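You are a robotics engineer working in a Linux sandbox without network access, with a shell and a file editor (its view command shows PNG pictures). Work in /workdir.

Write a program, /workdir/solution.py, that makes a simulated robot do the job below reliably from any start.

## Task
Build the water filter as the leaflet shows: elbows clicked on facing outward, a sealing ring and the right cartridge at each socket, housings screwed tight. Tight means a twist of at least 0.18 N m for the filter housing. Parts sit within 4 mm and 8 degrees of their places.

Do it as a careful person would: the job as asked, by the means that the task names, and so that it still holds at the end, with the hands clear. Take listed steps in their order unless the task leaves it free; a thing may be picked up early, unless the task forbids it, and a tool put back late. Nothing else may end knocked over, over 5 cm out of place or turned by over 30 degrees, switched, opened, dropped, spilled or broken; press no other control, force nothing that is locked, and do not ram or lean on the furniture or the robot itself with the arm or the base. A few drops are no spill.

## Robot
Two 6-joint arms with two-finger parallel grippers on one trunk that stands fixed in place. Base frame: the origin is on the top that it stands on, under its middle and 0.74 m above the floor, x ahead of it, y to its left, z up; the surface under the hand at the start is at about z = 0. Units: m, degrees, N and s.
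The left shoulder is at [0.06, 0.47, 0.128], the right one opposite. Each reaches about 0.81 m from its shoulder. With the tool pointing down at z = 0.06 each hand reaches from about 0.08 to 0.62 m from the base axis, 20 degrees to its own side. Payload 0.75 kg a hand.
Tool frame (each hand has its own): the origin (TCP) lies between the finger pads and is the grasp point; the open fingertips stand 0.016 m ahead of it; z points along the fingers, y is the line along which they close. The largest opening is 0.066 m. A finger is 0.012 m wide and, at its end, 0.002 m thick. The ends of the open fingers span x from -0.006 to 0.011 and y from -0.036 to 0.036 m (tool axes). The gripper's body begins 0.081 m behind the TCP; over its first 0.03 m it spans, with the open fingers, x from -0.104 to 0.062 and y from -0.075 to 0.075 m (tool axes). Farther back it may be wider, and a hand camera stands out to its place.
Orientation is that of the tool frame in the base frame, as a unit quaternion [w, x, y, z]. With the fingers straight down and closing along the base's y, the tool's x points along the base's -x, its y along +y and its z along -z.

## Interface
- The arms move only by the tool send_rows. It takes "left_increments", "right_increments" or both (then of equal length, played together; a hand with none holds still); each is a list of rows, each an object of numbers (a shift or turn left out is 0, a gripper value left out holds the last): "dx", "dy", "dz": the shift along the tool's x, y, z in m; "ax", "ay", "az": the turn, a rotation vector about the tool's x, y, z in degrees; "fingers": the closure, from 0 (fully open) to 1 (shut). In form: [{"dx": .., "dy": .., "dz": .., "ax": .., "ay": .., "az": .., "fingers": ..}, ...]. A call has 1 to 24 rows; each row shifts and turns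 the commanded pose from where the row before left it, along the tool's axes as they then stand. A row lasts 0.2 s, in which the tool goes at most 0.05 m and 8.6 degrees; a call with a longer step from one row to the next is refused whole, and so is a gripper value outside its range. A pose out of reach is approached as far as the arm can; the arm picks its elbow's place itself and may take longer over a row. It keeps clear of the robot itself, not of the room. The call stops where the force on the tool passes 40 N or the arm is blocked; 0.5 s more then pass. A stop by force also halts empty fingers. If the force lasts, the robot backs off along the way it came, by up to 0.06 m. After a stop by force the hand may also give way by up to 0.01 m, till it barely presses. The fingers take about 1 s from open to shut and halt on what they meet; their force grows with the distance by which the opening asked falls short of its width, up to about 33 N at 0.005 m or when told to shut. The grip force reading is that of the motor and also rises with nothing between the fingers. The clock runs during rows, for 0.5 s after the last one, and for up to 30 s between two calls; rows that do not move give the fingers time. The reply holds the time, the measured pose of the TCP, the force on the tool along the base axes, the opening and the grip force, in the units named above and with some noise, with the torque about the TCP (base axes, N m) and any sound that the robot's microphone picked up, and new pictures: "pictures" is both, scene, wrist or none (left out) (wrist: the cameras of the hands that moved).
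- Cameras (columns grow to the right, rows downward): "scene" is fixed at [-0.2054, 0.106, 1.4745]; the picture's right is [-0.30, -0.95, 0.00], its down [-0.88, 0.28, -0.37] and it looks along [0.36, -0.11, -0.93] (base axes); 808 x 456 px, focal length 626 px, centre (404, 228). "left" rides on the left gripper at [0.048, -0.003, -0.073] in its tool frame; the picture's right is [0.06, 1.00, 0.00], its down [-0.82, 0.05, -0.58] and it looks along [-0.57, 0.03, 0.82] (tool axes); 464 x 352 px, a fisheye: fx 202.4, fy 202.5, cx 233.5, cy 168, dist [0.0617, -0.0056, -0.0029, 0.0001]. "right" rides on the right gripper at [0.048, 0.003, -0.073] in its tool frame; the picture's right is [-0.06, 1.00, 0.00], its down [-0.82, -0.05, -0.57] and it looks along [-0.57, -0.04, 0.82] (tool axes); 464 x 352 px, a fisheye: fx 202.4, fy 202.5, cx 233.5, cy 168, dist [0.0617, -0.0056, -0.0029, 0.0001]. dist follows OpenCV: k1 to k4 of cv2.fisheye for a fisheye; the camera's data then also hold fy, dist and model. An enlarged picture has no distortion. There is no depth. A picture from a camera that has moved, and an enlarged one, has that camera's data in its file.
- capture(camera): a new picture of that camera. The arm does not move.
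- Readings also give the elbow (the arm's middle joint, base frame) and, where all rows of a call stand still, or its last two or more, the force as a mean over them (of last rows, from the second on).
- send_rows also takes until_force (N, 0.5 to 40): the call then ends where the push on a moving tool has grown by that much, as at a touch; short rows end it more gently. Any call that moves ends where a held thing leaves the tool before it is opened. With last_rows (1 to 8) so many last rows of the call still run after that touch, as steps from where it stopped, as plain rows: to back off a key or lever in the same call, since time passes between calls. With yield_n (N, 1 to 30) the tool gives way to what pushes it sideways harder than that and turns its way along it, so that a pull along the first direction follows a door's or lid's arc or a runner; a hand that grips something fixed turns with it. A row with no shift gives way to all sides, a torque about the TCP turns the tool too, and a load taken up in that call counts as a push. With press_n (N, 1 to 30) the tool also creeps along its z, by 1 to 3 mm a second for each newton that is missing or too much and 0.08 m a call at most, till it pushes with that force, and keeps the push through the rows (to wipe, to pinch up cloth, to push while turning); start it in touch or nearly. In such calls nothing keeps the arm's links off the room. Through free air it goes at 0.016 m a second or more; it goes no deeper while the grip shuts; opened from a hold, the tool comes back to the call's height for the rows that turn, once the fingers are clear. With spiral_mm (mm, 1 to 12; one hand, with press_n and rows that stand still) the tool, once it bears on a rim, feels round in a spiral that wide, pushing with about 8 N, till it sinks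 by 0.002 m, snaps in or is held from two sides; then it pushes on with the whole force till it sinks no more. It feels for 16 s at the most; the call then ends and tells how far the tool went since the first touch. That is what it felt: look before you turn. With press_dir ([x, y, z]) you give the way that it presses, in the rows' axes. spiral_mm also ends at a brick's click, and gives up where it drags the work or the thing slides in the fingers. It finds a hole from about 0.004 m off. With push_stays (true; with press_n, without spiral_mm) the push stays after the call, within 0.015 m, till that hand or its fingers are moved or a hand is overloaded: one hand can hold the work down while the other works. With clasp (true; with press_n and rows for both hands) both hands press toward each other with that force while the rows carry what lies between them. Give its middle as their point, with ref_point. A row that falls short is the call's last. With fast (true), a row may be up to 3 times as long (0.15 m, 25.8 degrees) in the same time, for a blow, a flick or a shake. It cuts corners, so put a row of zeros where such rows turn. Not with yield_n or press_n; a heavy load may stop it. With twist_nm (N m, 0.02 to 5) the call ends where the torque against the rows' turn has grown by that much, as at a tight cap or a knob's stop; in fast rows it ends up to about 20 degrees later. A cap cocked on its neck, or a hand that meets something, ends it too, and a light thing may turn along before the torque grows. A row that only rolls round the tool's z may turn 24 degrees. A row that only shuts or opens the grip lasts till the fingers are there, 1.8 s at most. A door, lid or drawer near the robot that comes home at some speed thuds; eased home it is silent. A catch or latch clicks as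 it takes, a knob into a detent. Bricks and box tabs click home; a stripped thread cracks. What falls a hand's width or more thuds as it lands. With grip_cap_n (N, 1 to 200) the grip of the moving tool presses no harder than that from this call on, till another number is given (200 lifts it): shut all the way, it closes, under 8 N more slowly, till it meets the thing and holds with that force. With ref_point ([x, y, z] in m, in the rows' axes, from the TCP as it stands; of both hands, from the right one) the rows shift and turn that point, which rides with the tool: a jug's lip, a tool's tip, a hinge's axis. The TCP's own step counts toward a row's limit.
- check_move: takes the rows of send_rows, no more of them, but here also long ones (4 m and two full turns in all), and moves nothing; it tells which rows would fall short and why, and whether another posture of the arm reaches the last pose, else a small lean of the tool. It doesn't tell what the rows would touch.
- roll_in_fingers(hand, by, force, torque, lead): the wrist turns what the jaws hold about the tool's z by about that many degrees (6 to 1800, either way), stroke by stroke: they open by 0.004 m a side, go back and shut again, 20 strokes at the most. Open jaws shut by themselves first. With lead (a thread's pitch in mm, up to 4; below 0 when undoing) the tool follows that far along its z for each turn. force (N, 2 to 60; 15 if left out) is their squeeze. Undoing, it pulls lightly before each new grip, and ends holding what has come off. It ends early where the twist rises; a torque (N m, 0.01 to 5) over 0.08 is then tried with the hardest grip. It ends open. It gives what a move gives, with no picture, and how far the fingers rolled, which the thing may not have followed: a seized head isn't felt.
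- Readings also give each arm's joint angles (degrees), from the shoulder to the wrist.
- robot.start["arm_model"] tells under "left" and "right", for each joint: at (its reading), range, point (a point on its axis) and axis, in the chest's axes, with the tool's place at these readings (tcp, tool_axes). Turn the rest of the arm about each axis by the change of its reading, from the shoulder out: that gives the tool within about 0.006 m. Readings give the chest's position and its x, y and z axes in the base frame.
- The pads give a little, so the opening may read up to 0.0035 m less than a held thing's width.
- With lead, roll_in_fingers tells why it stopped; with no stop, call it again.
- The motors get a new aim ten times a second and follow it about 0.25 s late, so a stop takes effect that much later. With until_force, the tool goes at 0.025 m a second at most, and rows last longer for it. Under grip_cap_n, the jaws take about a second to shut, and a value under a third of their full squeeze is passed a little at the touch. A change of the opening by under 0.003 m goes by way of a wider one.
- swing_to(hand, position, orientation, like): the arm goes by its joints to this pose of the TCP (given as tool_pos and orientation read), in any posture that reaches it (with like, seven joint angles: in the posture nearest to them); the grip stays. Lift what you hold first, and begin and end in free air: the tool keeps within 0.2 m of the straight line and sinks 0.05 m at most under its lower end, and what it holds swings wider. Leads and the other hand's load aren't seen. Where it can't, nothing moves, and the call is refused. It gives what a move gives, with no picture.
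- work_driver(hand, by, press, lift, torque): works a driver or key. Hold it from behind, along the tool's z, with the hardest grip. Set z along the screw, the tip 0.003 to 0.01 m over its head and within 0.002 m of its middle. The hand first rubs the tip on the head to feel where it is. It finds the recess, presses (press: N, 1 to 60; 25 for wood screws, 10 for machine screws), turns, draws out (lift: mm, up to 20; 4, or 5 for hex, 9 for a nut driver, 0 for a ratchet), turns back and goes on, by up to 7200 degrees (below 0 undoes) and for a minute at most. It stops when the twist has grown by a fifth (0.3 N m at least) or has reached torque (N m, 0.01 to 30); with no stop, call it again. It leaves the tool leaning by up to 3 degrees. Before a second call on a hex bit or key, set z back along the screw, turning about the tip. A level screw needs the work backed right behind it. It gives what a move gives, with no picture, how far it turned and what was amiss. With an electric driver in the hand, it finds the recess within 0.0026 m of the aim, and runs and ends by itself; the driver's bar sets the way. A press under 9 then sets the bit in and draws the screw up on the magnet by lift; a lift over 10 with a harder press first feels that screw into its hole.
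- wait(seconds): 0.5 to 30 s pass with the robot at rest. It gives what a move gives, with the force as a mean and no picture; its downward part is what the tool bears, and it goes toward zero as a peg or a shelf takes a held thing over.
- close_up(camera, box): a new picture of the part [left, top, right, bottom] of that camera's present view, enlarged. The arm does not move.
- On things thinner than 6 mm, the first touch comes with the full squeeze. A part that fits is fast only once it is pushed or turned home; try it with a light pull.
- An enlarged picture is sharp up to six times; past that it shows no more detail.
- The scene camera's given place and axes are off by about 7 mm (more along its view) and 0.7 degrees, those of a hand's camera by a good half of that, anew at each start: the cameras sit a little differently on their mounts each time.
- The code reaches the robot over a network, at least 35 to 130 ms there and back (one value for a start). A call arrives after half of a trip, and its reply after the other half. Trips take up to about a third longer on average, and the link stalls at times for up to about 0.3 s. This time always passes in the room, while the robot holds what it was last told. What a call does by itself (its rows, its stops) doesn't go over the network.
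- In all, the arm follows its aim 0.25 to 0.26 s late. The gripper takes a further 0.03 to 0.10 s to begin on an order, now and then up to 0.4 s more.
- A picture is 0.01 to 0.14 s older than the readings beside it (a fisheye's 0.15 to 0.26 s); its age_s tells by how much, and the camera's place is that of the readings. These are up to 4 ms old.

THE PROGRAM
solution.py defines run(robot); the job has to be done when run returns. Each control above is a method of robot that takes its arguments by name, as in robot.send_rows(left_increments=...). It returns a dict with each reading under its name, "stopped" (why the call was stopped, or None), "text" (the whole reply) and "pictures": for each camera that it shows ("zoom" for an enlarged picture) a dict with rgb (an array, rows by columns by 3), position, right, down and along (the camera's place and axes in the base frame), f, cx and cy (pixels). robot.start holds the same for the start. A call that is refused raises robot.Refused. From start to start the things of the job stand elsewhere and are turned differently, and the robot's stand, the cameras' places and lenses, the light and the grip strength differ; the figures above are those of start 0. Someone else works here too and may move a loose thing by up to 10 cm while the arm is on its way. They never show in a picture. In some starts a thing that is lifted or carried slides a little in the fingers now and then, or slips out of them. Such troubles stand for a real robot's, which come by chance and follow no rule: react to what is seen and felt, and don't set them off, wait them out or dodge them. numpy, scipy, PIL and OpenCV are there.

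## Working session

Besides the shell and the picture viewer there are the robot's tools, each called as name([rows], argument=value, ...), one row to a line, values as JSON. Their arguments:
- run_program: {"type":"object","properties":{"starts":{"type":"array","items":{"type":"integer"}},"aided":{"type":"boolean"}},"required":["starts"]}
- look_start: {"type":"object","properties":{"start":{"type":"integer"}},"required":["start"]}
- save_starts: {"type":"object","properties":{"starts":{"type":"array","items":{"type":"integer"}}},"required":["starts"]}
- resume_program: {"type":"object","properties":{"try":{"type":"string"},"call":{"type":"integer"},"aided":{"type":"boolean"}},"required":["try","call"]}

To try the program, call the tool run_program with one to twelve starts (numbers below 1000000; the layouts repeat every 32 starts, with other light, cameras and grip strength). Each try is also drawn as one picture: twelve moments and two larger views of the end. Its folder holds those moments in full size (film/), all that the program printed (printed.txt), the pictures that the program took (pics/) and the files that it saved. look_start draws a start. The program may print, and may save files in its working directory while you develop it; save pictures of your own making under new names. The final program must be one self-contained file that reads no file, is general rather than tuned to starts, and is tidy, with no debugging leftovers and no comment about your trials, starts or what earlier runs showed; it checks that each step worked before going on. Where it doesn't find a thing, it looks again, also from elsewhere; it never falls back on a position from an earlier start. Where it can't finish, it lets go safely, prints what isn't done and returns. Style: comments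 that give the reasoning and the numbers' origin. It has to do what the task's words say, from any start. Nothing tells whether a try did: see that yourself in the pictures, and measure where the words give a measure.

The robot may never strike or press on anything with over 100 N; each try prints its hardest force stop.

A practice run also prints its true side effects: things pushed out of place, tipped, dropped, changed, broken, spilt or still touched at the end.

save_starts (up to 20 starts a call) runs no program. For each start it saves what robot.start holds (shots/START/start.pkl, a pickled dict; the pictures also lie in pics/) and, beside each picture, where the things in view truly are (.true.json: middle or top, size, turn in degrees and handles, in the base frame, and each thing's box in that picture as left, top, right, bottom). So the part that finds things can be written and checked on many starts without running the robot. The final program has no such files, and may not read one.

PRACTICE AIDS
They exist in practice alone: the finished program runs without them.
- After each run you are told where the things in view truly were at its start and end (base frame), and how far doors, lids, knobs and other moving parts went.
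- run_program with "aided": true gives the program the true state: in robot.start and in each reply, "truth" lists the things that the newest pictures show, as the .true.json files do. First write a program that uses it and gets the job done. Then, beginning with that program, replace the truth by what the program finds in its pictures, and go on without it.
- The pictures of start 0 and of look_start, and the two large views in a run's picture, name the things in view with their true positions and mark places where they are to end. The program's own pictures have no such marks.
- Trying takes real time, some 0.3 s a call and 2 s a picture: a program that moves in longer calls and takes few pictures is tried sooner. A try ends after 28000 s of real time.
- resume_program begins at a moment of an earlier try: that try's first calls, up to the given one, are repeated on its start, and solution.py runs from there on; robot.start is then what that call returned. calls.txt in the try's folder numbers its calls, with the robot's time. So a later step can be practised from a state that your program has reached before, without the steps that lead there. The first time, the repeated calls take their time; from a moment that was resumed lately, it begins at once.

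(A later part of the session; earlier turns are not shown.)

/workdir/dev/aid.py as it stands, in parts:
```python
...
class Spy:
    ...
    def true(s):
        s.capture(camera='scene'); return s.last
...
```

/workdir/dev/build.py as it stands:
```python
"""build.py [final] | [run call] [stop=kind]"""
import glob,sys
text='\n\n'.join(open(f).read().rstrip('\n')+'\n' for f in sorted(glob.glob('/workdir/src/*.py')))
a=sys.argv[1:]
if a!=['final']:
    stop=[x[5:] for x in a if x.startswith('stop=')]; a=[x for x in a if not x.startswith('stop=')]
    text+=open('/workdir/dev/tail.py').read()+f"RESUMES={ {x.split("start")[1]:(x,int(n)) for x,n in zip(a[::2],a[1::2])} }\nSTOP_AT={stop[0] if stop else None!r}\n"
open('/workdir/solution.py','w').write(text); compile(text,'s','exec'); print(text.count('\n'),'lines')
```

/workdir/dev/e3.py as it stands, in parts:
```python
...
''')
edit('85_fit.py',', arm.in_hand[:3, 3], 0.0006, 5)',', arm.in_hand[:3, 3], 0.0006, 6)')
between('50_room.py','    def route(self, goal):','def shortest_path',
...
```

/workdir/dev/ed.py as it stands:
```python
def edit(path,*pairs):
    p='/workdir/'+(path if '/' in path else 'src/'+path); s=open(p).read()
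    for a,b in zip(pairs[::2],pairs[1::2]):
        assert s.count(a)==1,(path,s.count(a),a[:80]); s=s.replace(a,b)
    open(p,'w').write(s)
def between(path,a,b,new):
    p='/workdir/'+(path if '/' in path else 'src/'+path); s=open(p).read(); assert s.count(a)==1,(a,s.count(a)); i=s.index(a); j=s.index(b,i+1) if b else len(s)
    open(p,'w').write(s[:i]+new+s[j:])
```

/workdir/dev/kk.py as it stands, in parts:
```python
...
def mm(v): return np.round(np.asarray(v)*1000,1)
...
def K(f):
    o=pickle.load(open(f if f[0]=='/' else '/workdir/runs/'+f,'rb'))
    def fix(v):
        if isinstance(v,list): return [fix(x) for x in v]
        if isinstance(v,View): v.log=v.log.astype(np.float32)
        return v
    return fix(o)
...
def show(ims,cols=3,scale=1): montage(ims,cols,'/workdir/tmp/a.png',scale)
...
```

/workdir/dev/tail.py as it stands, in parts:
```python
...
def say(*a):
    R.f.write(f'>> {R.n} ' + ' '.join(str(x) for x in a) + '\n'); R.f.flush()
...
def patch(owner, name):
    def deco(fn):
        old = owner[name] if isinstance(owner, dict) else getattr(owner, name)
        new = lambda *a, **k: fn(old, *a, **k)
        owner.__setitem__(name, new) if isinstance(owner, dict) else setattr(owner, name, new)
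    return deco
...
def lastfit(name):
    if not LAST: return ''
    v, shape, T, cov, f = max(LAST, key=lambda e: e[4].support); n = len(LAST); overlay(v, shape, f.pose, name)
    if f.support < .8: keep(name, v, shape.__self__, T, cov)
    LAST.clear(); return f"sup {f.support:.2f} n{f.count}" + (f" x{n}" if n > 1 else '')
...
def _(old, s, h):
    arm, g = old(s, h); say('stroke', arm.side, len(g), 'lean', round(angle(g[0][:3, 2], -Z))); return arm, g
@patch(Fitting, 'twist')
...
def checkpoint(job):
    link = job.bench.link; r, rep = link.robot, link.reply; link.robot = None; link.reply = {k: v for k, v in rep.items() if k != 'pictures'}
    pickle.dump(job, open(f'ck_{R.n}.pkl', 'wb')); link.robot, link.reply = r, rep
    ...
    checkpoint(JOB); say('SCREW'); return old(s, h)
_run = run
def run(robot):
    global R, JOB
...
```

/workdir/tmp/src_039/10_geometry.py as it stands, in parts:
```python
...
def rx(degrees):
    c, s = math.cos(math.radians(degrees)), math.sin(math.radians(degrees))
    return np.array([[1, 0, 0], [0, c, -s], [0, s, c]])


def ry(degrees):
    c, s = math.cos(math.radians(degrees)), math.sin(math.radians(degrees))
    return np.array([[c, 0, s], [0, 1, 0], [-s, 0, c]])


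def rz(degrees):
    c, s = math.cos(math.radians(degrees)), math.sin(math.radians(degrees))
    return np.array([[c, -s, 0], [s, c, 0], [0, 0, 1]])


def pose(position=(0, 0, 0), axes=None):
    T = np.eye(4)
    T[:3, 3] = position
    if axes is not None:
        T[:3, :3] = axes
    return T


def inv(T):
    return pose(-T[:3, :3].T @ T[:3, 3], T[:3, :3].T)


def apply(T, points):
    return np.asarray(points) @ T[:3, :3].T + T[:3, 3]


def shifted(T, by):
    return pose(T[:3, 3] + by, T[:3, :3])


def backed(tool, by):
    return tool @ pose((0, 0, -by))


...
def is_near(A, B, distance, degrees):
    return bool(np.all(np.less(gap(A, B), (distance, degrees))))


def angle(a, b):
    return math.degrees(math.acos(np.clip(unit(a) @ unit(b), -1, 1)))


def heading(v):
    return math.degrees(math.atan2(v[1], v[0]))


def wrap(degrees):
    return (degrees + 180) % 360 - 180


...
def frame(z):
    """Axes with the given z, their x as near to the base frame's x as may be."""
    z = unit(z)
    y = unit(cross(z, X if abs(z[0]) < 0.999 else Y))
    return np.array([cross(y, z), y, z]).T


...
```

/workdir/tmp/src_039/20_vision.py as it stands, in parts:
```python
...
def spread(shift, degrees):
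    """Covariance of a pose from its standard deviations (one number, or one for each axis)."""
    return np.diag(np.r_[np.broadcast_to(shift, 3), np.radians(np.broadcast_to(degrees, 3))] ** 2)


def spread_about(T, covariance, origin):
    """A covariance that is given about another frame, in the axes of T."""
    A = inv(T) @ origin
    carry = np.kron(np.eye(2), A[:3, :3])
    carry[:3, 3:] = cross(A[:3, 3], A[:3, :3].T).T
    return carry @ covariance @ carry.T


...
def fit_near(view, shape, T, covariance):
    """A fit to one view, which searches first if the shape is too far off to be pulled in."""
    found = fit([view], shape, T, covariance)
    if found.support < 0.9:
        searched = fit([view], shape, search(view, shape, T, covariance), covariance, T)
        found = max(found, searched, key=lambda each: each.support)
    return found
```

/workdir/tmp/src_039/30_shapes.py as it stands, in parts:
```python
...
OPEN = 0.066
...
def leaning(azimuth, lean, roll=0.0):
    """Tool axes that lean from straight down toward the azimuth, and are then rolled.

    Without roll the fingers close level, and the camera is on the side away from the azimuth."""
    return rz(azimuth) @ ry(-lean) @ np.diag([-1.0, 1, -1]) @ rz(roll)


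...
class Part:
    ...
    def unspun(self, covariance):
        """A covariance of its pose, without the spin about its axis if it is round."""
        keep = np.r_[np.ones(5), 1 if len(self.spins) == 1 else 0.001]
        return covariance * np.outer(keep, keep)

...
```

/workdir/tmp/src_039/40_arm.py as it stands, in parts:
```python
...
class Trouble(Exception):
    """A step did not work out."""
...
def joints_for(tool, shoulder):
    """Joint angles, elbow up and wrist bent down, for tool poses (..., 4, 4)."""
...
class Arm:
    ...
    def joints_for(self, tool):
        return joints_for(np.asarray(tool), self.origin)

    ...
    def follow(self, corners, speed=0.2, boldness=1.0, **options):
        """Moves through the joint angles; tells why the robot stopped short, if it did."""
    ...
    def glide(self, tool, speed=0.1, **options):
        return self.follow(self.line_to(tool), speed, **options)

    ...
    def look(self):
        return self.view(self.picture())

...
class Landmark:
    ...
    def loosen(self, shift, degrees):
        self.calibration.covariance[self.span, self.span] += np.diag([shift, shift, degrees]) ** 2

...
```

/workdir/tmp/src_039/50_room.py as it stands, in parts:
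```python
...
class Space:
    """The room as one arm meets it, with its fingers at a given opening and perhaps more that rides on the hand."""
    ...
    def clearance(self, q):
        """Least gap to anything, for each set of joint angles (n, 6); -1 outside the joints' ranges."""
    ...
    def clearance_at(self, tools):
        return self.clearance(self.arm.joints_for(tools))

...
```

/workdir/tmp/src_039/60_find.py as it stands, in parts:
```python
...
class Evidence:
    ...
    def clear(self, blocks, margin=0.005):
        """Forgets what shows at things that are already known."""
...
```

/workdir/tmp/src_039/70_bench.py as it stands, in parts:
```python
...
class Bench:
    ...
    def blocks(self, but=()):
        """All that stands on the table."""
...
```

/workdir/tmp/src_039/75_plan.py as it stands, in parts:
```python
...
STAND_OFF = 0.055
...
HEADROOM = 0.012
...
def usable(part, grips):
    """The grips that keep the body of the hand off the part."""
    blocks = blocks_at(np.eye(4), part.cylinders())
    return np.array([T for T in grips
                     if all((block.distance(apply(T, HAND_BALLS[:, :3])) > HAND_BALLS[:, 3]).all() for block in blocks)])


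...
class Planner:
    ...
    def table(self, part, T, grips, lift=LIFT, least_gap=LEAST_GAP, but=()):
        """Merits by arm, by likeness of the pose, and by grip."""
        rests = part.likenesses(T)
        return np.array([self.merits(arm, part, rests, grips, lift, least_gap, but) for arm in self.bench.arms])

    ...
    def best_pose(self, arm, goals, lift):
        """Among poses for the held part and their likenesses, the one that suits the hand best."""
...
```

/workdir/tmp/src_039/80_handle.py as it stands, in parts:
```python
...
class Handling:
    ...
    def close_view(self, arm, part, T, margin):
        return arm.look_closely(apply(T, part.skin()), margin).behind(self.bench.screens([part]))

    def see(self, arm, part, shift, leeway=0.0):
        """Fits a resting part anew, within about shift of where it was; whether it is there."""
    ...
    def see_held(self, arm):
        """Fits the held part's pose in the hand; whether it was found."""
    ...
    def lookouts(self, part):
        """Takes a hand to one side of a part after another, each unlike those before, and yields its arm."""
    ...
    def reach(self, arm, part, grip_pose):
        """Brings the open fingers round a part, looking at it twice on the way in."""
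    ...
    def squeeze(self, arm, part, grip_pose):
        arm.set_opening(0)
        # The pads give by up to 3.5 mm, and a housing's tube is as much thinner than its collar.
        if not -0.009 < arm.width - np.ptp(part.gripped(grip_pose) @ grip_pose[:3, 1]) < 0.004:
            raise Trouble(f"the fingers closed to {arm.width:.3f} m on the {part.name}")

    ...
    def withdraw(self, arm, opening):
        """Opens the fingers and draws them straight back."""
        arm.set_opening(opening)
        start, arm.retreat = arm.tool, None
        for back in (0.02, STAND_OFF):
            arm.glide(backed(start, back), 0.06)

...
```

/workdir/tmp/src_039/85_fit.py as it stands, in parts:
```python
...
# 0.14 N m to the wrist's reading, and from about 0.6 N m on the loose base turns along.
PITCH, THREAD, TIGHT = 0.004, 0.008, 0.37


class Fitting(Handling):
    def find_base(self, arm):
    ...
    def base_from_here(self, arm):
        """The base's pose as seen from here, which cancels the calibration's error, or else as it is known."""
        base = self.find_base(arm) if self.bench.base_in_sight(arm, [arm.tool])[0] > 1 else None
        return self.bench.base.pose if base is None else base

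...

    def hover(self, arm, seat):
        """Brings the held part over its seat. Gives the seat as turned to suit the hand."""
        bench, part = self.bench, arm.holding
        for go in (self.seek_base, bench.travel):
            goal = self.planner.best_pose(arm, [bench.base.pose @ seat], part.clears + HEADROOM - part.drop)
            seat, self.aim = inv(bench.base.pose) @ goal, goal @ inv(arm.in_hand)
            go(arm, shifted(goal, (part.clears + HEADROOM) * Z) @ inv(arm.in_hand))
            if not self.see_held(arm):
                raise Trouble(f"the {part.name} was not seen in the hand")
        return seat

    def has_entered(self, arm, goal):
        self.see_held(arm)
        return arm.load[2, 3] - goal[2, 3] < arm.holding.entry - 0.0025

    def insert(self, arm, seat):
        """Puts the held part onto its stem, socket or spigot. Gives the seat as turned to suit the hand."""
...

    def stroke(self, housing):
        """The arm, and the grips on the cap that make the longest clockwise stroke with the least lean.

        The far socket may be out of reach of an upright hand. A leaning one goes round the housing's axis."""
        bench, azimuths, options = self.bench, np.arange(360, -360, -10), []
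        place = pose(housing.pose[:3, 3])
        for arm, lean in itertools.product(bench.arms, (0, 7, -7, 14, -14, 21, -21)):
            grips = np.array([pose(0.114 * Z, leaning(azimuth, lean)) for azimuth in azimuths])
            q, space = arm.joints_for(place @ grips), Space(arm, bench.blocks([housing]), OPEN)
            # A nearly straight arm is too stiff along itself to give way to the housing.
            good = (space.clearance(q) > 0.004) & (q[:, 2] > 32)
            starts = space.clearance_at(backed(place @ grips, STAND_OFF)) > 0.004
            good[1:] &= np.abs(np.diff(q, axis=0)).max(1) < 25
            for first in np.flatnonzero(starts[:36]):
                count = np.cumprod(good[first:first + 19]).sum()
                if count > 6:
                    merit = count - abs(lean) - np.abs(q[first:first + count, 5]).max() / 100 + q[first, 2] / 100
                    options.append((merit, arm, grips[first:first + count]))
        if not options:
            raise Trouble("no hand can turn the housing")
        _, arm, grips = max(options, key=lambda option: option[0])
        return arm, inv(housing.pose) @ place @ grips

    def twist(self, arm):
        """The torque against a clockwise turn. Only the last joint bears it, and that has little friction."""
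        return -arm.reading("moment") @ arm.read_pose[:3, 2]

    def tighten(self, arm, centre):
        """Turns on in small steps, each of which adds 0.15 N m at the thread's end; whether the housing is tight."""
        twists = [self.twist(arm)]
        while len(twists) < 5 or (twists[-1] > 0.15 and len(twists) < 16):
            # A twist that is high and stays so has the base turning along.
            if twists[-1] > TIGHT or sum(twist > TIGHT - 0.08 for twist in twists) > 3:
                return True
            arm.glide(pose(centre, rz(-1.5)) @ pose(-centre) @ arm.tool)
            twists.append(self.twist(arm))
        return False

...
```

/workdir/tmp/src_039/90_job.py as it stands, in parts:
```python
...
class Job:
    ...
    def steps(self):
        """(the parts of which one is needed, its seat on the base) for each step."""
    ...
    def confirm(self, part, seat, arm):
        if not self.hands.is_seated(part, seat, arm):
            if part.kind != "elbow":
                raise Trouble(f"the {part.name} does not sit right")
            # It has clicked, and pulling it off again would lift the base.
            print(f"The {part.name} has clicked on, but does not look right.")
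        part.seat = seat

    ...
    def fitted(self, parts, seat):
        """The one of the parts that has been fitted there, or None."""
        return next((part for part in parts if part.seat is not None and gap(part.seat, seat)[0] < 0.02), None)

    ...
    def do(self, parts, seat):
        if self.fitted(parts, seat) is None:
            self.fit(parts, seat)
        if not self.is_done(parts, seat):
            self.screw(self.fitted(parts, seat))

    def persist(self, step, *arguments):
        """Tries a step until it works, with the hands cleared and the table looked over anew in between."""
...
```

```bash
cd /workdir/dev; cp -r ../src ../tmp/src_039; cat > e1.py <<'E'
from ed import *
between('85_fit.py','    def hover(self, arm, seat):','    def has_entered(','''    def hover(self, arm, seat):
        """Brings the held part over its seat, anew if it slid on the way. Gives the seat as turned to suit the hand."""
        bench, part = self.bench, arm.holding
        for go in [self.seek_base] + 3 * [bench.travel]:
            goal = self.planner.best_pose(arm, [bench.base.pose @ seat], part.clears + HEADROOM - part.drop)
            seat, in_hand = inv(bench.base.pose) @ goal, arm.in_hand
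            self.aim = goal @ inv(in_hand)
            go(arm, shifted(self.aim, (part.clears + HEADROOM) * Z))
            if not self.see_held(arm):
                raise Trouble(f"the {part.name} was not seen in the hand")
            if go == bench.travel and is_near(arm.in_hand, in_hand, 0.004, 5):
                break
        return seat

''')
between('85_fit.py','    def stroke(self, housing):','    def twist(','''    def stroke(self, housing):
        """The arm, the grip on the cap and the degrees of the longest clockwise stroke with the least lean.

        The far socket may be out of reach of an upright hand. A leaning one goes round the housing's axis."""
        bench, azimuths, options = self.bench, np.arange(360, -360, -10), []
        for arm, lean in itertools.product(bench.arms, (0, 7, -7, 14, -14, 21, -21)):
            tools = np.array([pose(apply(housing.pose, CAP), leaning(azimuth, lean)) for azimuth in azimuths])
            q, space = arm.joints_for(tools), Space(arm, bench.blocks([housing]), OPEN)
            gaps = np.minimum(space.clearance(q), space.clearance_at(backed(tools, STAND_OFF)))
            # A nearly straight arm is too stiff along itself to give way to the housing.
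            good = (gaps > 0.004) & (q[:, 2] > 32)
            good[1:] &= np.abs(np.diff(q, axis=0)).max(1) < 25
            for first in range(36):
                count = np.cumprod(good[first:first + 19]).sum()
                if count > 6:
                    merit = count - abs(lean) - np.abs(q[first:first + count, 5]).max() / 100 + q[first, 2] / 100
                    options.append((merit, arm, inv(housing.pose) @ tools[first], 10 * (count - 1)))
        if not options:
            raise Trouble("no hand can turn the housing")
        return max(options, key=lambda option: option[0])[1:]

''')
between('85_fit.py','    def tighten(self, arm, centre):',None,'''    def tighten(self, arm, cap):
        """Turns on in small steps, each of which adds 0.15 N m at the thread's end; whether the housing is tight."""
        twists = [self.twist(arm)]
        while len(twists) < 5 or (twists[-1] > 0.15 and len(twists) < 16):
            # A twist that is high and stays so has the base turning along.
            if twists[-1] > TIGHT or sum(twist > TIGHT - 0.08 for twist in twists) > 3:
                return True
            arm.glide(turned(arm.tool, cap, -1.5))
            twists.append(self.twist(arm))
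        return False

    def turn_on(self, arm, cap, degrees):
        """Makes a stroke, to its end or until the housing is tight; whether it is."""
        # Aiming a little deeper than the thread leads keeps the hand from lifting the base.
        path = arm.joints_for([shifted(turned(arm.tool, cap, -turn), -(0.0015 + PITCH * turn / 360) * Z)
                               for turn in range(10, degrees + 1, 10)])
        while len(path):
            stopped = arm.follow(path, 0.08, twist_nm=0.15)
            if stopped and "torque" not in stopped:
                raise Trouble(f"the {arm.side} hand met something")
            if (stopped or self.twist(arm) > 0.15) and self.tighten(arm, cap):
                return True
            # It was the joints' friction that stopped it.
            path = path[np.abs(path - arm.joints).max(1).argmin() + 1:] if stopped else []
        return False

    def screw(self, housing):
        """Turns a housing that rests on its thread until it is tight. Gives the arm that did it."""
        housing.pose = upright = self.bench.base.pose @ housing.seat
        arm, grip_pose, degrees = self.stroke(housing)
        sinking = PITCH * degrees / 360
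        # The loose base slides by a few millimetres under a stroke, so each begins with a new look.
        for _ in range(int(1.5 * THREAD / sinking) + 1):
            self.reach(arm, housing, grip_pose)
            self.squeeze(arm, housing, grip_pose)
            self.bench.base.loosen(0.003, 1)
            # Closing has drawn the cap to the middle between the fingers.
            cap = apply(arm.tool, apply(inv(arm.tool) @ housing.pose, CAP) * [1, 0, 1])
            is_tight = self.turn_on(arm, cap, degrees)
            self.withdraw(arm, OPEN)
            if is_tight:
                return arm
            housing.pose = pose(cap - CAP - sinking * Z, upright[:3, :3])
        raise Trouble("the housing does not get tight")

    # -- Aiming the spouts.

    def swivel(self, elbow, degrees):
        """Turns a clicked elbow on its stem. Gives the arm that did it."""
        grips, stem = usable(elbow, elbow.grips()), elbow.pose[:3, 3]
        merits = sum(self.planner.table(elbow, turned(elbow.pose, stem, turn), grips, 0) for turn in (0, degrees))
        if merits.max() == -np.inf:
            raise Trouble(f"no hand can turn the {elbow.name}")
        k, _, g = np.unravel_index(merits.argmax(), merits.shape)
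        arm = self.bench.arms[k]
        self.reach(arm, elbow, grips[g])
        self.squeeze(arm, elbow, grips[g])
        arm.glide(turned(arm.tool, elbow.pose[:3, 3], degrees), 0.04)
        self.withdraw(arm, elbow.opening)
        return arm

    def face_outward(self, elbow, seat):
        """Looks at a clicked elbow, which a passing finger may have turned, and sets it right."""
        for _ in range(4):
            elbow.pose, misses = self.bench.base.pose @ seat, []
            for arm in itertools.islice(self.lookouts(elbow), 3):
                goal = self.base_from_here(arm) @ seat
                if self.see_on_stem(arm, elbow, goal):
                    misses.append(heading((inv(elbow.pose) @ goal)[:3, 0]))
                    # Half of the 8 degrees that the task allows; one look is good to about 2.
                    if abs(np.mean(misses)) < 4:
                        return
            if not misses:
                raise Trouble(f"the {elbow.name} was not seen on its stem")
            self.swivel(elbow, np.mean(misses))
        raise Trouble(f"the {elbow.name} does not face outward")
''')
edit('85_fit.py','''PITCH, THREAD, TIGHT = 0.004, 0.008, 0.37
''','''PITCH, THREAD, TIGHT = 0.004, 0.008, 0.37
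# Where the fingers hold it for turning: the middle of its cap.
CAP = 0.114 * Z
''')
E
cat ../src/10_geometry.py; cat ../src/60_find.py | sed -n 120,200p
```

```text
# ---------------------------------------------------------------------------
# Geometry: poses are 4x4 matrices, angles are degrees, lengths are metres.
# ---------------------------------------------------------------------------

X, Y, Z = np.eye(3)


def unit(v):
    v = np.asarray(v, float)
    return v / (np.sqrt((v * v).sum(-1, keepdims=True)) + 1e-12)


def cross(a, b):
    """As np.cross, which is several times slower on small arrays."""
    return a[..., [1, 2, 0]] * b[..., [2, 0, 1]] - a[..., [2, 0, 1]] * b[..., [1, 2, 0]]


def turn(axis, degrees):
    return Rotation.from_rotvec(np.radians(degrees) * unit(axis)).as_matrix()


def rx(degrees):
    c, s = math.cos(math.radians(degrees)), math.sin(math.radians(degrees))
    return np.array([[1, 0, 0], [0, c, -s], [0, s, c]])


def ry(degrees):
    c, s = math.cos(math.radians(degrees)), math.sin(math.radians(degrees))
    return np.array([[c, 0, s], [0, 1, 0], [-s, 0, c]])


def rz(degrees):
    c, s = math.cos(math.radians(degrees)), math.sin(math.radians(degrees))
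    return np.array([[c, -s, 0], [s, c, 0], [0, 0, 1]])


def pose(position=(0, 0, 0), axes=None):
    T = np.eye(4)
    T[:3, 3] = position
    if axes is not None:
        T[:3, :3] = axes
    return T


def inv(T):
    return pose(-T[:3, :3].T @ T[:3, 3], T[:3, :3].T)


def apply(T, points):
    return np.asarray(points) @ T[:3, :3].T + T[:3, 3]


def shifted(T, by):
    return pose(T[:3, 3] + by, T[:3, :3])


def backed(tool, by):
    return tool @ pose((0, 0, -by))


def nudge(T, step):
    """T moved by a shift and a rotation vector (rad) given in its own axes."""
    return T @ pose(step[:3], Rotation.from_rotvec(step[3:]).as_matrix())


def difference(A, B):
    """The step for which nudge(A, step) is B."""
    D = inv(A) @ B
    return np.r_[D[:3, 3], Rotation.from_matrix(D[:3, :3]).as_rotvec()]


def gap(A, B):
    """Distance and angle between two poses."""
    step = difference(A, B)
    return np.linalg.norm(step[:3]), math.degrees(np.linalg.norm(step[3:]))


def is_near(A, B, distance, degrees):
    return bool(np.all(np.less(gap(A, B), (distance, degrees))))


def angle(a, b):
    return math.degrees(math.acos(np.clip(unit(a) @ unit(b), -1, 1)))


def heading(v):
    return math.degrees(math.atan2(v[1], v[0]))


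def wrap(degrees):
    return (degrees + 180) % 360 - 180


def aligning(a, b):
    """The least rotation that takes direction a to direction b."""
    axis = cross(a, b)
    return turn(axis, angle(a, b)) if np.linalg.norm(axis) > 1e-9 else np.eye(3)


def frame(z):
    """Axes with the given z, their x as near to the base frame's x as may be."""
    z = unit(z)
    y = unit(cross(z, X if abs(z[0]) < 0.999 else Y))
    return np.array([cross(y, z), y, z]).T


def circle(radius, z=0.0, centre=(0, 0), n=48):
    t = np.linspace(0, 2 * np.pi, n, endpoint=False)
    return np.c_[centre[0] + radius * np.cos(t), centre[1] + radius * np.sin(t), np.full(n, z)]


def lathe(*profile, centre=(0, 0), n=48):
    """Corner points of a convex solid turned about z, from (radius, z) pairs."""
    return np.vstack([circle(r, z, centre, n) for r, z in profile])


def box(x, y, z):
    return np.array(list(itertools.product(x, y, z)), float)


def grid(x, y, z):
    """Evenly spaced points, from (first, last, count) along each axis."""
    return box(*(np.linspace(*axis) for axis in (x, y, z)))

def part_spread(part, shift, degrees):
    """Covariance of a part's pose about its middle."""
    return part.unspun(spread_about(np.eye(4), spread(shift, degrees), pose(part.centroid)))


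def colour_match(views, part, T):
    """How much the part's core would show its colour in these views."""
    shares = []
    for view in views:
        pixels = view.pixels(apply(T, part.core()))
        usual = np.median(view.log[view.free][::20], 0)
        shares += list(colour_shares(view.sample(view.log, pixels), usual)[view.shows(pixels), COLOURS.index(part.colour)])
    return np.mean(shares) if shares else 0.0


def agreement(views, shape, T, reaches=(3, 2)):
    """The support for a pose when each view may be off by what the calibration leaves over."""
    fits = [fit([view], shape, T, spread(0.0015, 0.7), reaches=reaches) for view in views]
    return sum(each.count for each in fits) / max(sum(each.visible for each in fits), 1)


def best_fit(views, part, starts, reaches=(4, 3)):
    """The best fit of a part to several views, from any of these starting poses."""
    loose = part_spread(part, 0.005, 10)
    rough = sorted((fit(views, part.outline, T, loose, reaches=reaches) for T in starts), key=lambda each: -each.support)
    fits = [fit(views, part.outline, each.pose, loose, reaches=(3, 2, 2)) for each in rough[:5]
            if each.support > rough[0].support - 0.12]
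    for each in fits:
        each.support = agreement(views, part.outline, each.pose, (*reaches[1:], 2))
    return max(fits, key=lambda each: each.support)


def orientation(views, part):
    """The best fit of any of a part's alternative poses to enlarged views.

    From postures so unlike each other the cameras disagree by up to 10 mm, so each
    view is slid to suit, and the fit tells how the part is turned but not where it is."""
    def centred(T):
        return [view.slid((T - search(view, part.outline, T, spread(0.006, 0.01)))[:3, 3]) for view in views]

    def reconciled(slid, T, *passes):
        for reaches in passes:
            slid = [view.slid((T - fit([view], part.outline, T, spread(0.004, 0.01), reaches=reaches).pose)[:3, 3])
                    for view in slid]
            found = fit(slid, part.outline, T, part_spread(part, 0.002, 10), reaches=reaches[1:])
            T = found.pose
        return found

    # Some 1.2 pixels to the millimetre let the first fits reach far enough.
    views = [view.shrunk(max(1, round(view.focal[0] / np.linalg.norm(view.eye - part.middle) / 1200))) for view in views]
    first = centred(part.pose)
    rough = sorted((reconciled(first, T, (8, 5, 3)) for T in part.alternatives()), key=lambda each: -each.support)
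    return max((reconciled(centred(each.pose), each.pose, (5, 3, 2), (3, 2, 2)) for each in rough[:8]),
               key=lambda each: each.support)


def sought(evidence, views, part, count, last_seen):
    """The poses of up to so many parts like this one. They are sought first where they were last seen."""
    places, fits = 14 if part.colour == "white" else 3 + count, []
    proposals = evidence.proposals(part.sketch, part.rests(), places, 4, part.colour, part.core())
    for starts in [[T] for T in last_seen if T is not None] + proposals:
        near = showing(views, apply(starts[0], part.centroid), 5)
        if len(near) < 2:
            continue
        found = best_fit(near, part, starts)
        if found.support > part.least_support and colour_match(near, part, found.pose) > part.least_colour:
            fits.append(found)
        if sum(each.support > part.least_support + 0.15 for each in apart(fits, part)) >= count:
            break
    return [each.pose for each in apart(fits, part)[:count]]


def apart(fits, part):
    """The fits, best first, without those that share their place with a better one."""
    kept = []
    for found in sorted(fits, key=lambda each: -each.support):
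        core = apply(found.pose, np.vstack([part.core(), part.centroid]))
        if all(block.distance(core).min() > 0 for other in kept for block in blocks_at(other.pose, part.cylinders())):
            kept.append(found)
    return kept
```

```bash
cd /workdir/dev; python3 - <<'E'
s=open('e1.py').read()
i=s.index('    # -- Aiming the spouts.'); j=s.index("''')\nedit('85_fit.py'")
s=s[:i]+'''    # -- Aiming the spouts.

    def spout_miss(self, arm, elbow):
        """By how many degrees a clicked elbow has to turn to face outward, or None if it does not show."""
        goal = self.base_from_here(arm) @ elbow.seat
        view, loose = self.close_view(arm, elbow, goal, 0.02), spread(0.002, (1, 1, 10))
        # The least turn that fits well is taken.
        for yaw in sorted(range(-180, 180, 20), key=abs):
            found = fit_near(view, elbow.outline, goal @ pose(axes=rz(yaw)), loose)
            if found.support > 0.85 and found.count > 40:
                elbow.pose = found.pose
                return heading((inv(found.pose) @ goal)[:3, 0])
        return None

    def swivel(self, elbow, degrees):
        """Turns a clicked elbow on its stem. Gives the arm that did it."""
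        grips, stem = usable(elbow, elbow.grips()), elbow.pose[:3, 3]
        merits = sum(self.planner.table(elbow, turned(elbow.pose, stem, yaw), grips, 0) for yaw in (0, degrees))
        if merits.max() == -np.inf:
            raise Trouble(f"no hand can turn the {elbow.name}")
        k, _, g = np.unravel_index(merits.argmax(), merits.shape)
        arm = self.bench.arms[k]
        self.reach(arm, elbow, grips[g])
        self.squeeze(arm, elbow, grips[g])
        arm.glide(turned(arm.tool, elbow.pose[:3, 3], degrees), 0.04)
        self.withdraw(arm, elbow.opening)
        return arm

    def face_outward(self, elbow, arm=None):
        """Looks at a clicked elbow, and turns it if it is off by over half of the 8 degrees that the task allows."""
        for _ in range(4):
            elbow.pose, misses = self.bench.base.pose @ elbow.seat, []
            for arm in self.three_looks(elbow, arm):
                misses += [miss for miss in [self.spout_miss(arm, elbow)] if miss is not None]
                if misses and abs(np.median(misses)) < 4:
                    return
            if not misses:
                raise Trouble(f"the {elbow.name} was not seen on its stem")
            arm = self.swivel(elbow, np.median(misses))
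        raise Trouble(f"the {elbow.name} does not face outward")
'''+s[j:]
s=s.replace('''-turn), -(0.0015 + PITCH * turn / 360) * Z)
                               for turn in range''','''-yaw), -(0.0015 + PITCH * yaw / 360) * Z)
                               for yaw in range''')
s+='''
between('85_fit.py','    def is_seated(','    # -- Screwing.',\'\'\'    def three_looks(self, part, arm):
        """Yields the arm that has just left a part, if there is one, and then arms at other sides of it."""
        return itertools.islice(itertools.chain([arm] if arm else [], self.lookouts(part)), 3)

    def is_seated(self, part, seat, arm=None):
        """Whether a round part is seen to sit in its place."""
        part.pose = self.bench.base.pose @ seat
        for arm in self.three_looks(part, arm):
            part.pose = goal = self.base_from_here(arm) @ seat
            if self.see(arm, part, 0.003):
                miss = (part.pose - goal)[:3, 3]
                # The task allows 4 mm and 8 degrees. A part can only be this low where its guide centres it.
                if np.hypot(*miss[:2]) < 0.006 and miss[2] < 0.0035 and part.tilt < 6:
                    return True
        return False

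\'\'\')
edit('10_geometry.py','def backed(tool, by):',\'\'\'def turned(T, point, degrees):
    """T turned about the vertical through a point."""
    return pose(point, rz(degrees)) @ pose(-point) @ T


def backed(tool, by):\'\'\')
between('80_handle.py','    def see_held(self, arm):','    def lookouts(',\'\'\'    def see_held(self, arm):
        """Fits the held part's pose in the hand; whether it was found."""
        part, tool, load = arm.holding, arm.tool, arm.load
        # The fingers fix it across their faces, but it may slide along them, swing, and roll between them.
        slips = [tool @ pose(axes=ry(swing)) @ arm.in_hand for swing in (0, -15, 15, -30, 30, -50, 50)]
        slips += [load @ pose(slide * Z) for slide in (-0.012, 0.012)]
        # If the wider search finds it where it was, a poorer fit will do.
        for margin, starts, leeway in ((0.01, slips[:1], 0), (0.04, slips, 0.15)):
            view, fits = self.close_view(arm, part, load, margin), []
            for T in starts:
                loose = spread_about(T, spread((0.004, 0.001, 0.004), (1.5, 6, 2)), tool) + spread(0, (0, 0, 8))
                fits.append(fit_near(view, part.outline, T, part.unspun(loose)))
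            # A pose that would hide most of the outline fits all too easily.
            found = max(fits, key=lambda each: each.count / max(each.visible, 0.7 * fits[0].visible, 1))
            needed = (part.seen - leeway * is_near(found.pose, load, 0.003, 5)) * max(found.visible, 0.7 * fits[0].visible)
            if found.count > needed:
                arm.in_hand = inv(tool) @ found.pose
                return True
        return False

\'\'\')
edit('90_job.py',\'\'\'            if move.stage is None:
                return self.confirm(part, hands.insert(move.arm, seat), move.arm)
\'\'\',\'\'\'            if move.stage is None:
                return self.confirm(part, hands.insert(move.arm, seat), move.arm)
\'\'\',
\'\'\'        if not self.hands.is_seated(part, seat, arm):
            if part.kind != "elbow":
                raise Trouble(f"the {part.name} does not sit right")
            # It has clicked, and pulling it off again would lift the base.
            print(f"The {part.name} has clicked on, but does not look right.")
        part.seat = seat
\'\'\',\'\'\'        if part.kind == "elbow":
            # It has clicked, so it is on its stem, whichever way it faces.
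            part.seat = seat
            self.hands.face_outward(part, arm)
        elif self.hands.is_seated(part, seat, arm):
            part.seat = seat
        else:
            raise Trouble(f"the {part.name} does not sit right")
\'\'\',
\'\'\'        self.tight = []
\'\'\',\'\'\'        self.tight, self.is_checked = [], False
\'\'\',
\'\'\'        self.hands.planner.shunned.append(self.hands.aim)
\'\'\',\'\'\'        self.hands.planner.shunned.append(self.hands.aim)
        # The mishap may have nudged the base.
        self.bench.base.loosen(0.003, 1)
\'\'\',
\'\'\'            self.persist(self.do, parts, seat)
\'\'\',\'\'\'            self.persist(self.do, parts, seat)
        # A passing finger may have turned an elbow since it was fitted.
        for elbow in self.bench.elbows:
            self.persist(self.hands.face_outward, elbow)
        self.is_checked = True
\'\'\',
\'\'\'        print(f"Not done\'\'\',\'\'\'        undone += [] if self.is_checked else ["last check of the elbows"]
        print(f"Not done\'\'\')
'''
open('e1.py','w').write(s)
E
python3 e1.py; cd ../src; grep -n "aligning\|[^_a-z]turn(\|wrap(" *.py | cut -c1-150; sed -n 26,45p 80_handle.py
```

```text
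10_geometry.py:18:def turn(axis, degrees):
10_geometry.py:95:def wrap(degrees):
10_geometry.py:99:def aligning(a, b):
10_geometry.py:102:    return turn(axis, angle(a, b)) if np.linalg.norm(axis) > 1e-9 else np.eye(3)
40_arm.py:232:        path = np.unwrap(path, period=360, axis=0)
    def see_held(self, arm):
        """Fits the held part's pose in the hand; whether it was found."""
        part, tool, load = arm.holding, arm.tool, arm.load
        # The fingers fix it across their faces, but it may slide along them, swing, and roll between them.
        slips = [tool @ pose(axes=ry(swing)) @ arm.in_hand for swing in (0, -15, 15, -30, 30, -50, 50)]
        slips += [load @ pose(slide * Z) for slide in (-0.012, 0.012)]
        # If the wider search finds it where it was, a poorer fit will do.
        for margin, starts, leeway in ((0.01, slips[:1], 0), (0.04, slips, 0.15)):
            view, fits = self.close_view(arm, part, load, margin), []
            for T in starts:
                loose = spread_about(T, spread((0.004, 0.001, 0.004), (1.5, 6, 2)), tool) + spread(0, (0, 0, 8))
                fits.append(fit_near(view, part.outline, T, part.unspun(loose)))
            # A pose that would hide most of the outline fits all too easily.
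            found = max(fits, key=lambda each: each.count / max(each.visible, 0.7 * fits[0].visible, 1))
            needed = (part.seen - leeway * is_near(found.pose, load, 0.003, 5)) * max(found.visible, 0.7 * fits[0].visible)
            if found.count > needed:
                arm.in_hand = inv(tool) @ found.pose
                return True
        return False
```

```bash
cd /workdir/dev; python3 - <<'E'
from ed import *
between('80_handle.py','            # A pose that would hide most','                arm.in_hand = inv(tool) @ found.pose','''            # A pose that would hide much of the outline fits all too easily.
            for each in fits:
                each.support = min(each.support, each.count / max(0.7 * fits[0].visible, 1))
            found = max(fits, key=lambda each: each.support)
            if found.support > part.seen - leeway * is_near(found.pose, load, 0.003, 5):
''')
between('10_geometry.py','def turn(axis, degrees):','def rx(','')
between('10_geometry.py','def wrap(degrees):','def frame(','')
edit('dev/tail.py','''    arm, g = old(s, h); say('stroke', arm.side, len(g), 'lean', round(angle(g[0][:3, 2], -Z))); return arm, g''',
'''    arm, g, d = old(s, h); say('stroke', arm.side, d, 'lean', round(angle(g[:3, 2], -Z))); return arm, g, d
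@patch(Fitting, 'spout_miss')
def _(old, s, arm, elbow):
    LAST.clear(); r = old(s, arm, elbow); say('SPOUT', elbow.name, None if r is None else round(r, 1), lastfit('spout')); return r
@patch(Fitting, 'swivel')
def _(old, s, elbow, degrees):
    say('TROUBLE (soft) swivel', degrees); return old(s, elbow, degrees)''')
E
cat load.py | head -20; python3 build.py; cat > st.py <<'E'
from kk import *
j=K(glob.glob('/workdir/runs/039_start58/ck_450.pkl')[0]); b=j.bench
for n in range(32):
    th=json.load(open(f'/workdir/shots/{n}/pics/000_scene.true.json'))['things']; base=[t for t in th if t['name']=='filter base'][0]
    for p in b.parts: p.seat=None; p.pose=None
    for bd in b.boards: bd.found=False
    b.leaflet=pose((0.9,0,0),rz(-90))
    b.calibration.state[:]=0; b.calibration.state[:3]=*base['centre'][:2],base['yaw']
    o=f"{n} {base['centre'][:2]} {base['yaw']} "
    for parts,seat in j.steps():
        p=next(p for p in parts if p.seat is None); p.seat=seat; p.pose=b.base.pose@seat
        if p.kind=='housing':
            try: arm,g,d=j.hands.stroke(p); o+=f"| {arm.side[0]} {d} lean {angle(g[:3,2],-Z):.0f} "
            except Trouble as t: o+='| NONE '
    print(o)
E
python3 st.py
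```

```text
import glob,sys,pickle,json,os
sys.path[:0]=['/workdir/tmp','/workdir/dev']
for f in sorted(glob.glob('/workdir/src/*.py')): exec(compile(open(f).read(),f,'exec'))
from mont import montage
def draw(view,shape,T,im=None,col=(255,0,255),S=2):
    if im is None:
        im=view.rgb.copy(); im[~view.free]=im[~view.free]//2+np.array([0,60,0],np.uint8); im=cv2.resize(im,None,fx=S,fy=S,interpolation=cv2.INTER_CUBIC)
    px,n,k,_=projected(view,visible_edges(view,shape,T),T)
    for u in px:
        if np.abs(u).max()<5000: cv2.circle(im,tuple(np.rint((u+.5)*S-.5).astype(int)),1 if S>1 else 0,col,-1)
    return im
2895 lines
0 [0.254, 0.008] 166.0 | r 180 lean 0 | r 180 lean 0 | r 180 lean 0 
1 [0.221, -0.072] -172.0 | r 180 lean 0 | r 180 lean 0 | r 180 lean 0 
2 [0.32, -0.042] -90.0 | l 180 lean 0 | r 180 lean 0 | r 180 lean 0 
3 [0.231, -0.063] 4.0 | r 180 lean 0 | r 180 lean 0 | l 180 lean 0 
4 [0.307, -0.048] -18.0 | r 160 lean 7 | r 180 lean 0 | r 180 lean 0 
5 [0.348, -0.031] 43.0 | l 120 lean 7 | r 180 lean 0 | r 180 lean 0 
6 [0.297, -0.042] -9.0 | r 130 lean 7 | r 180 lean 0 | r 180 lean 0 
7 [0.193, -0.048] 68.0 | l 180 lean 0 | r 180 lean 0 | r 180 lean 0 
8 [0.32, -0.009] -19.0 | r 100 lean 14 | l 170 lean 7 | l 180 lean 0 
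9 [0.284, -0.046] 51.0 | l 180 lean 0 | r 180 lean 0 | r 180 lean 0 
10 [0.248, -0.072] 3.0 | r 180 lean 0 | r 180 lean 0 | r 180 lean 0 
11 [0.32, -0.042] 29.0 | l 60 lean 7 | r 180 lean 0 | r 180 lean 0 
12 [0.243, -0.003] -167.0 | r 140 lean 7 | r 180 lean 0 | r 180 lean 0 
13 [0.239, -0.055] 163.0 | r 180 lean 0 | r 180 lean 0 | l 180 lean 0 
14 [0.17, -0.04] 74.0 | l 180 lean 0 | l 180 lean 0 | r 180 lean 0 
15 [0.326, -0.065] 21.0 | r 110 lean 14 | r 180 lean 0 | r 180 lean 0 
16 [0.349, -0.066] -161.0 | r 120 lean 14 | r 180 lean 0 | r 180 lean 0 
17 [0.276, -0.077] -179.0 | r 180 lean 0 | r 180 lean 0 | r 180 lean 0 
18 [0.229, -0.101] -11.0 | r 180 lean 0 | r 180 lean 0 | r 180 lean 0 
19 [0.244, -0.057] 169.0 | r 180 lean 0 | r 180 lean 0 | r 180 lean 0 
20 [0.304, -0.005] -25.0 | r 70 lean 7 | l 180 lean 0 | l 180 lean 0 
21 [0.286, 0.008] 6.0 | l 170 lean 7 | l 180 lean 0 | l 180 lean 0 
22 [0.31, -0.074] -12.0 | r 180 lean 0 | r 180 lean 0 | r 180 lean 0 
23 [0.276, -0.011] -9.0 | r 70 lean 7 | l 180 lean 0 | l 180 lean 0 
24 [0.242, 0.009] 162.0 | r 180 lean 0 | r 180 lean 0 | l 180 lean 0 
25 [0.241, -0.046] 33.0 | l 180 lean 0 | r 180 lean 0 | r 180 lean 0 
26 [0.275, -0.04] 17.0 | l 100 lean 7 | r 180 lean 0 | r 180 lean 0 
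27 [0.239, -0.022] -163.0 | r 180 lean 0 | r 180 lean 0 | r 180 lean 0 
28 [0.303, -0.045] -143.0 | r 110 lean 14 | r 180 lean 0 | r 180 lean 0 
29 [0.375, -0.05] -101.0 | l 110 lean 14 | r 160 lean 7 | r 180 lean 0 
30 [0.293, -0.031] -26.0 | r 180 lean 0 | r 180 lean 0 | l 180 lean 0 
31 [0.237, -0.038] -156.0 | r 180 lean 0 | r 180 lean 0 | r 180 lean 0 
```

```bash
cd /workdir/dev; cat > st2.py <<'E'
from kk import *
j=K(glob.glob('/workdir/runs/039_start58/ck_450.pkl')[0]); b=j.bench
for n in (4,5,6,8,11,12,15,16,20,23,26,28,29):
    th=json.load(open(f'/workdir/shots/{n}/pics/000_scene.true.json'))['things']; base=[t for t in th if t['name']=='filter base'][0]
    for p in b.parts: p.seat=None; p.pose=None
    for bd in b.boards: bd.found=False
    b.leaflet=pose((0.9,0,0),rz(-90))
    b.calibration.state[:]=0; b.calibration.state[:3]=*base['centre'][:2],base['yaw']
    for parts,seat in j.steps():
        p=next(p for p in parts if p.seat is None); p.seat=seat; p.pose=b.base.pose@seat
        if p.kind=='housing': break
    o=f"{n} {mm(p.pose[:2,3]).round()} "
    for back in (0,0.035,STAND_OFF):
      o+=' || '
      for L in (0,7,14,21,28):
        best=0
        for arm,lean in itertools.product(b.arms,(L,-L)):
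            tools=np.array([pose(apply(p.pose,CAP),leaning(a,lean)) for a in np.arange(360,-360,-10)])
            q,space=arm.joints_for(tools),Space(arm,b.blocks([p]),OPEN)
            good=(np.minimum(space.clearance(q),space.clearance_at(backed(tools,back)))>.004)&(q[:,2]>32); good[1:]&=np.abs(np.diff(q,axis=0)).max(1)<25
            st=space.clearance_at(backed(tools,STAND_OFF))>.004
            best=max([best]+[np.cumprod(good[f:f+19]).sum() for f in range(36) if st[f]])
        o+=f'{best:3d}'
    print(o)
E
python3 st2.py; grep -h "stroke" /workdir/runs/0{28,29,30,35,38,39}_*/spy.txt | grep -v "lean 0" | cut -c1-60 | tr '\n' ';'
```

```text
4 [394. -55.]  ||   0 19 19 19 19 ||   0 19 19 19 19 ||   0 17 18 18 18
5 [397.  42.]  ||   0 17 17 18 18 ||   0 15 16 18 18 ||   0 13 16 17 17
6 [385. -36.]  ||   0 18 18 18 18 ||   0 16 17 17 17 ||   0 14 16 17 17
8 [407. -18.]  ||   0  0 12 14 15 ||   0  0 11 13 15 ||   0  0 11 13 15
11 [385.  17.]  ||   0 11 15 16 17 ||   0 10 14 16 16 ||   0  7 14 15 16
12 [331.  -3.]  ||   0 19 19 18 18 ||   0 17 18 18 18 ||   0 15 17 17 17
15 [399. -16.]  ||   0  0 13 15 15 ||   0  0 13 15 15 ||   0  0 12 14 15
16 [436. -57.]  ||   0 10 15 16 16 ||   0  8 14 16 16 ||   0  6 13 15 16
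20 [390. -23.]  ||   0 12 16 16 17 ||   0 10 15 15 17 ||   0  8 14 15 16
23 [364.  -5.]  ||   0 12 15 16 17 ||   0 10 14 16 16 ||   0  8 14 15 16
26 [351.   4.]  ||   0 15 16 17 17 ||   0 13 16 17 17 ||   0 11 15 16 17
28 [383. -10.]  ||   0  7 14 15 16 ||   0  5 13 15 16 ||   0  2 12 14 16
29 [411.  30.]  ||   0  8 13 15 16 ||   0  6 13 14 16 ||   0  3 12 14 15
>> 514 stroke right 13 lean 14;>> 568 stroke left 19 lean 7;>> 439 stroke left 12 lean 7;>> 511 stroke right 12 lean 14;>> 649 stroke left 19 lean 7;>> 538 stroke left 17 lean 7;>> 590 stroke left 17 lean 7;>> 720 stroke right 19 lean 7;>> 473 stroke right 9 lean 7;>> 653 stroke right 11 lean 7;>> 452 stroke right 14 lean 7;>> 601 stroke left 19 lean 7;>> 450 stroke left 16 lean 7;
```

```bash
cd /workdir/dev; python3 - <<'E'
from ed import *
edit('85_fit.py','merit = count - abs(lean) - np.abs','merit = count - 0.6 * abs(lean) - np.abs')
edit('dev/tail.py','''_run = run
''','''START = os.getcwd().split('start')[-1]
EARLY, LATE = ('35', '57'), ('50', '63')
@patch(Fitting, 'insert')
def _(old, s, arm, seat):
    if arm.holding.kind == 'elbow' and START in EARLY:
        say('SABOTAGE'); old(s, arm, seat @ pose(axes=rz(25 if arm.holding.colour == 'blue' else -10))); return seat
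    return old(s, arm, seat)
DONE = []
@patch(Fitting, 'face_outward')
def _(old, s, elbow, arm=None):
    if arm is None:
        checkpoint(JOB); say('STEP last check', elbow.name)
    if arm is None and START in LATE and elbow not in DONE:
        DONE.append(elbow); say('SABOTAGE'); elbow.pose = s.bench.base.pose @ elbow.seat; s.swivel(elbow, 12 if elbow.colour == 'blue' else -30)
    return old(s, elbow, arm)
_run = run
''')
E
python3 build.py
```

```text
2910 lines
```

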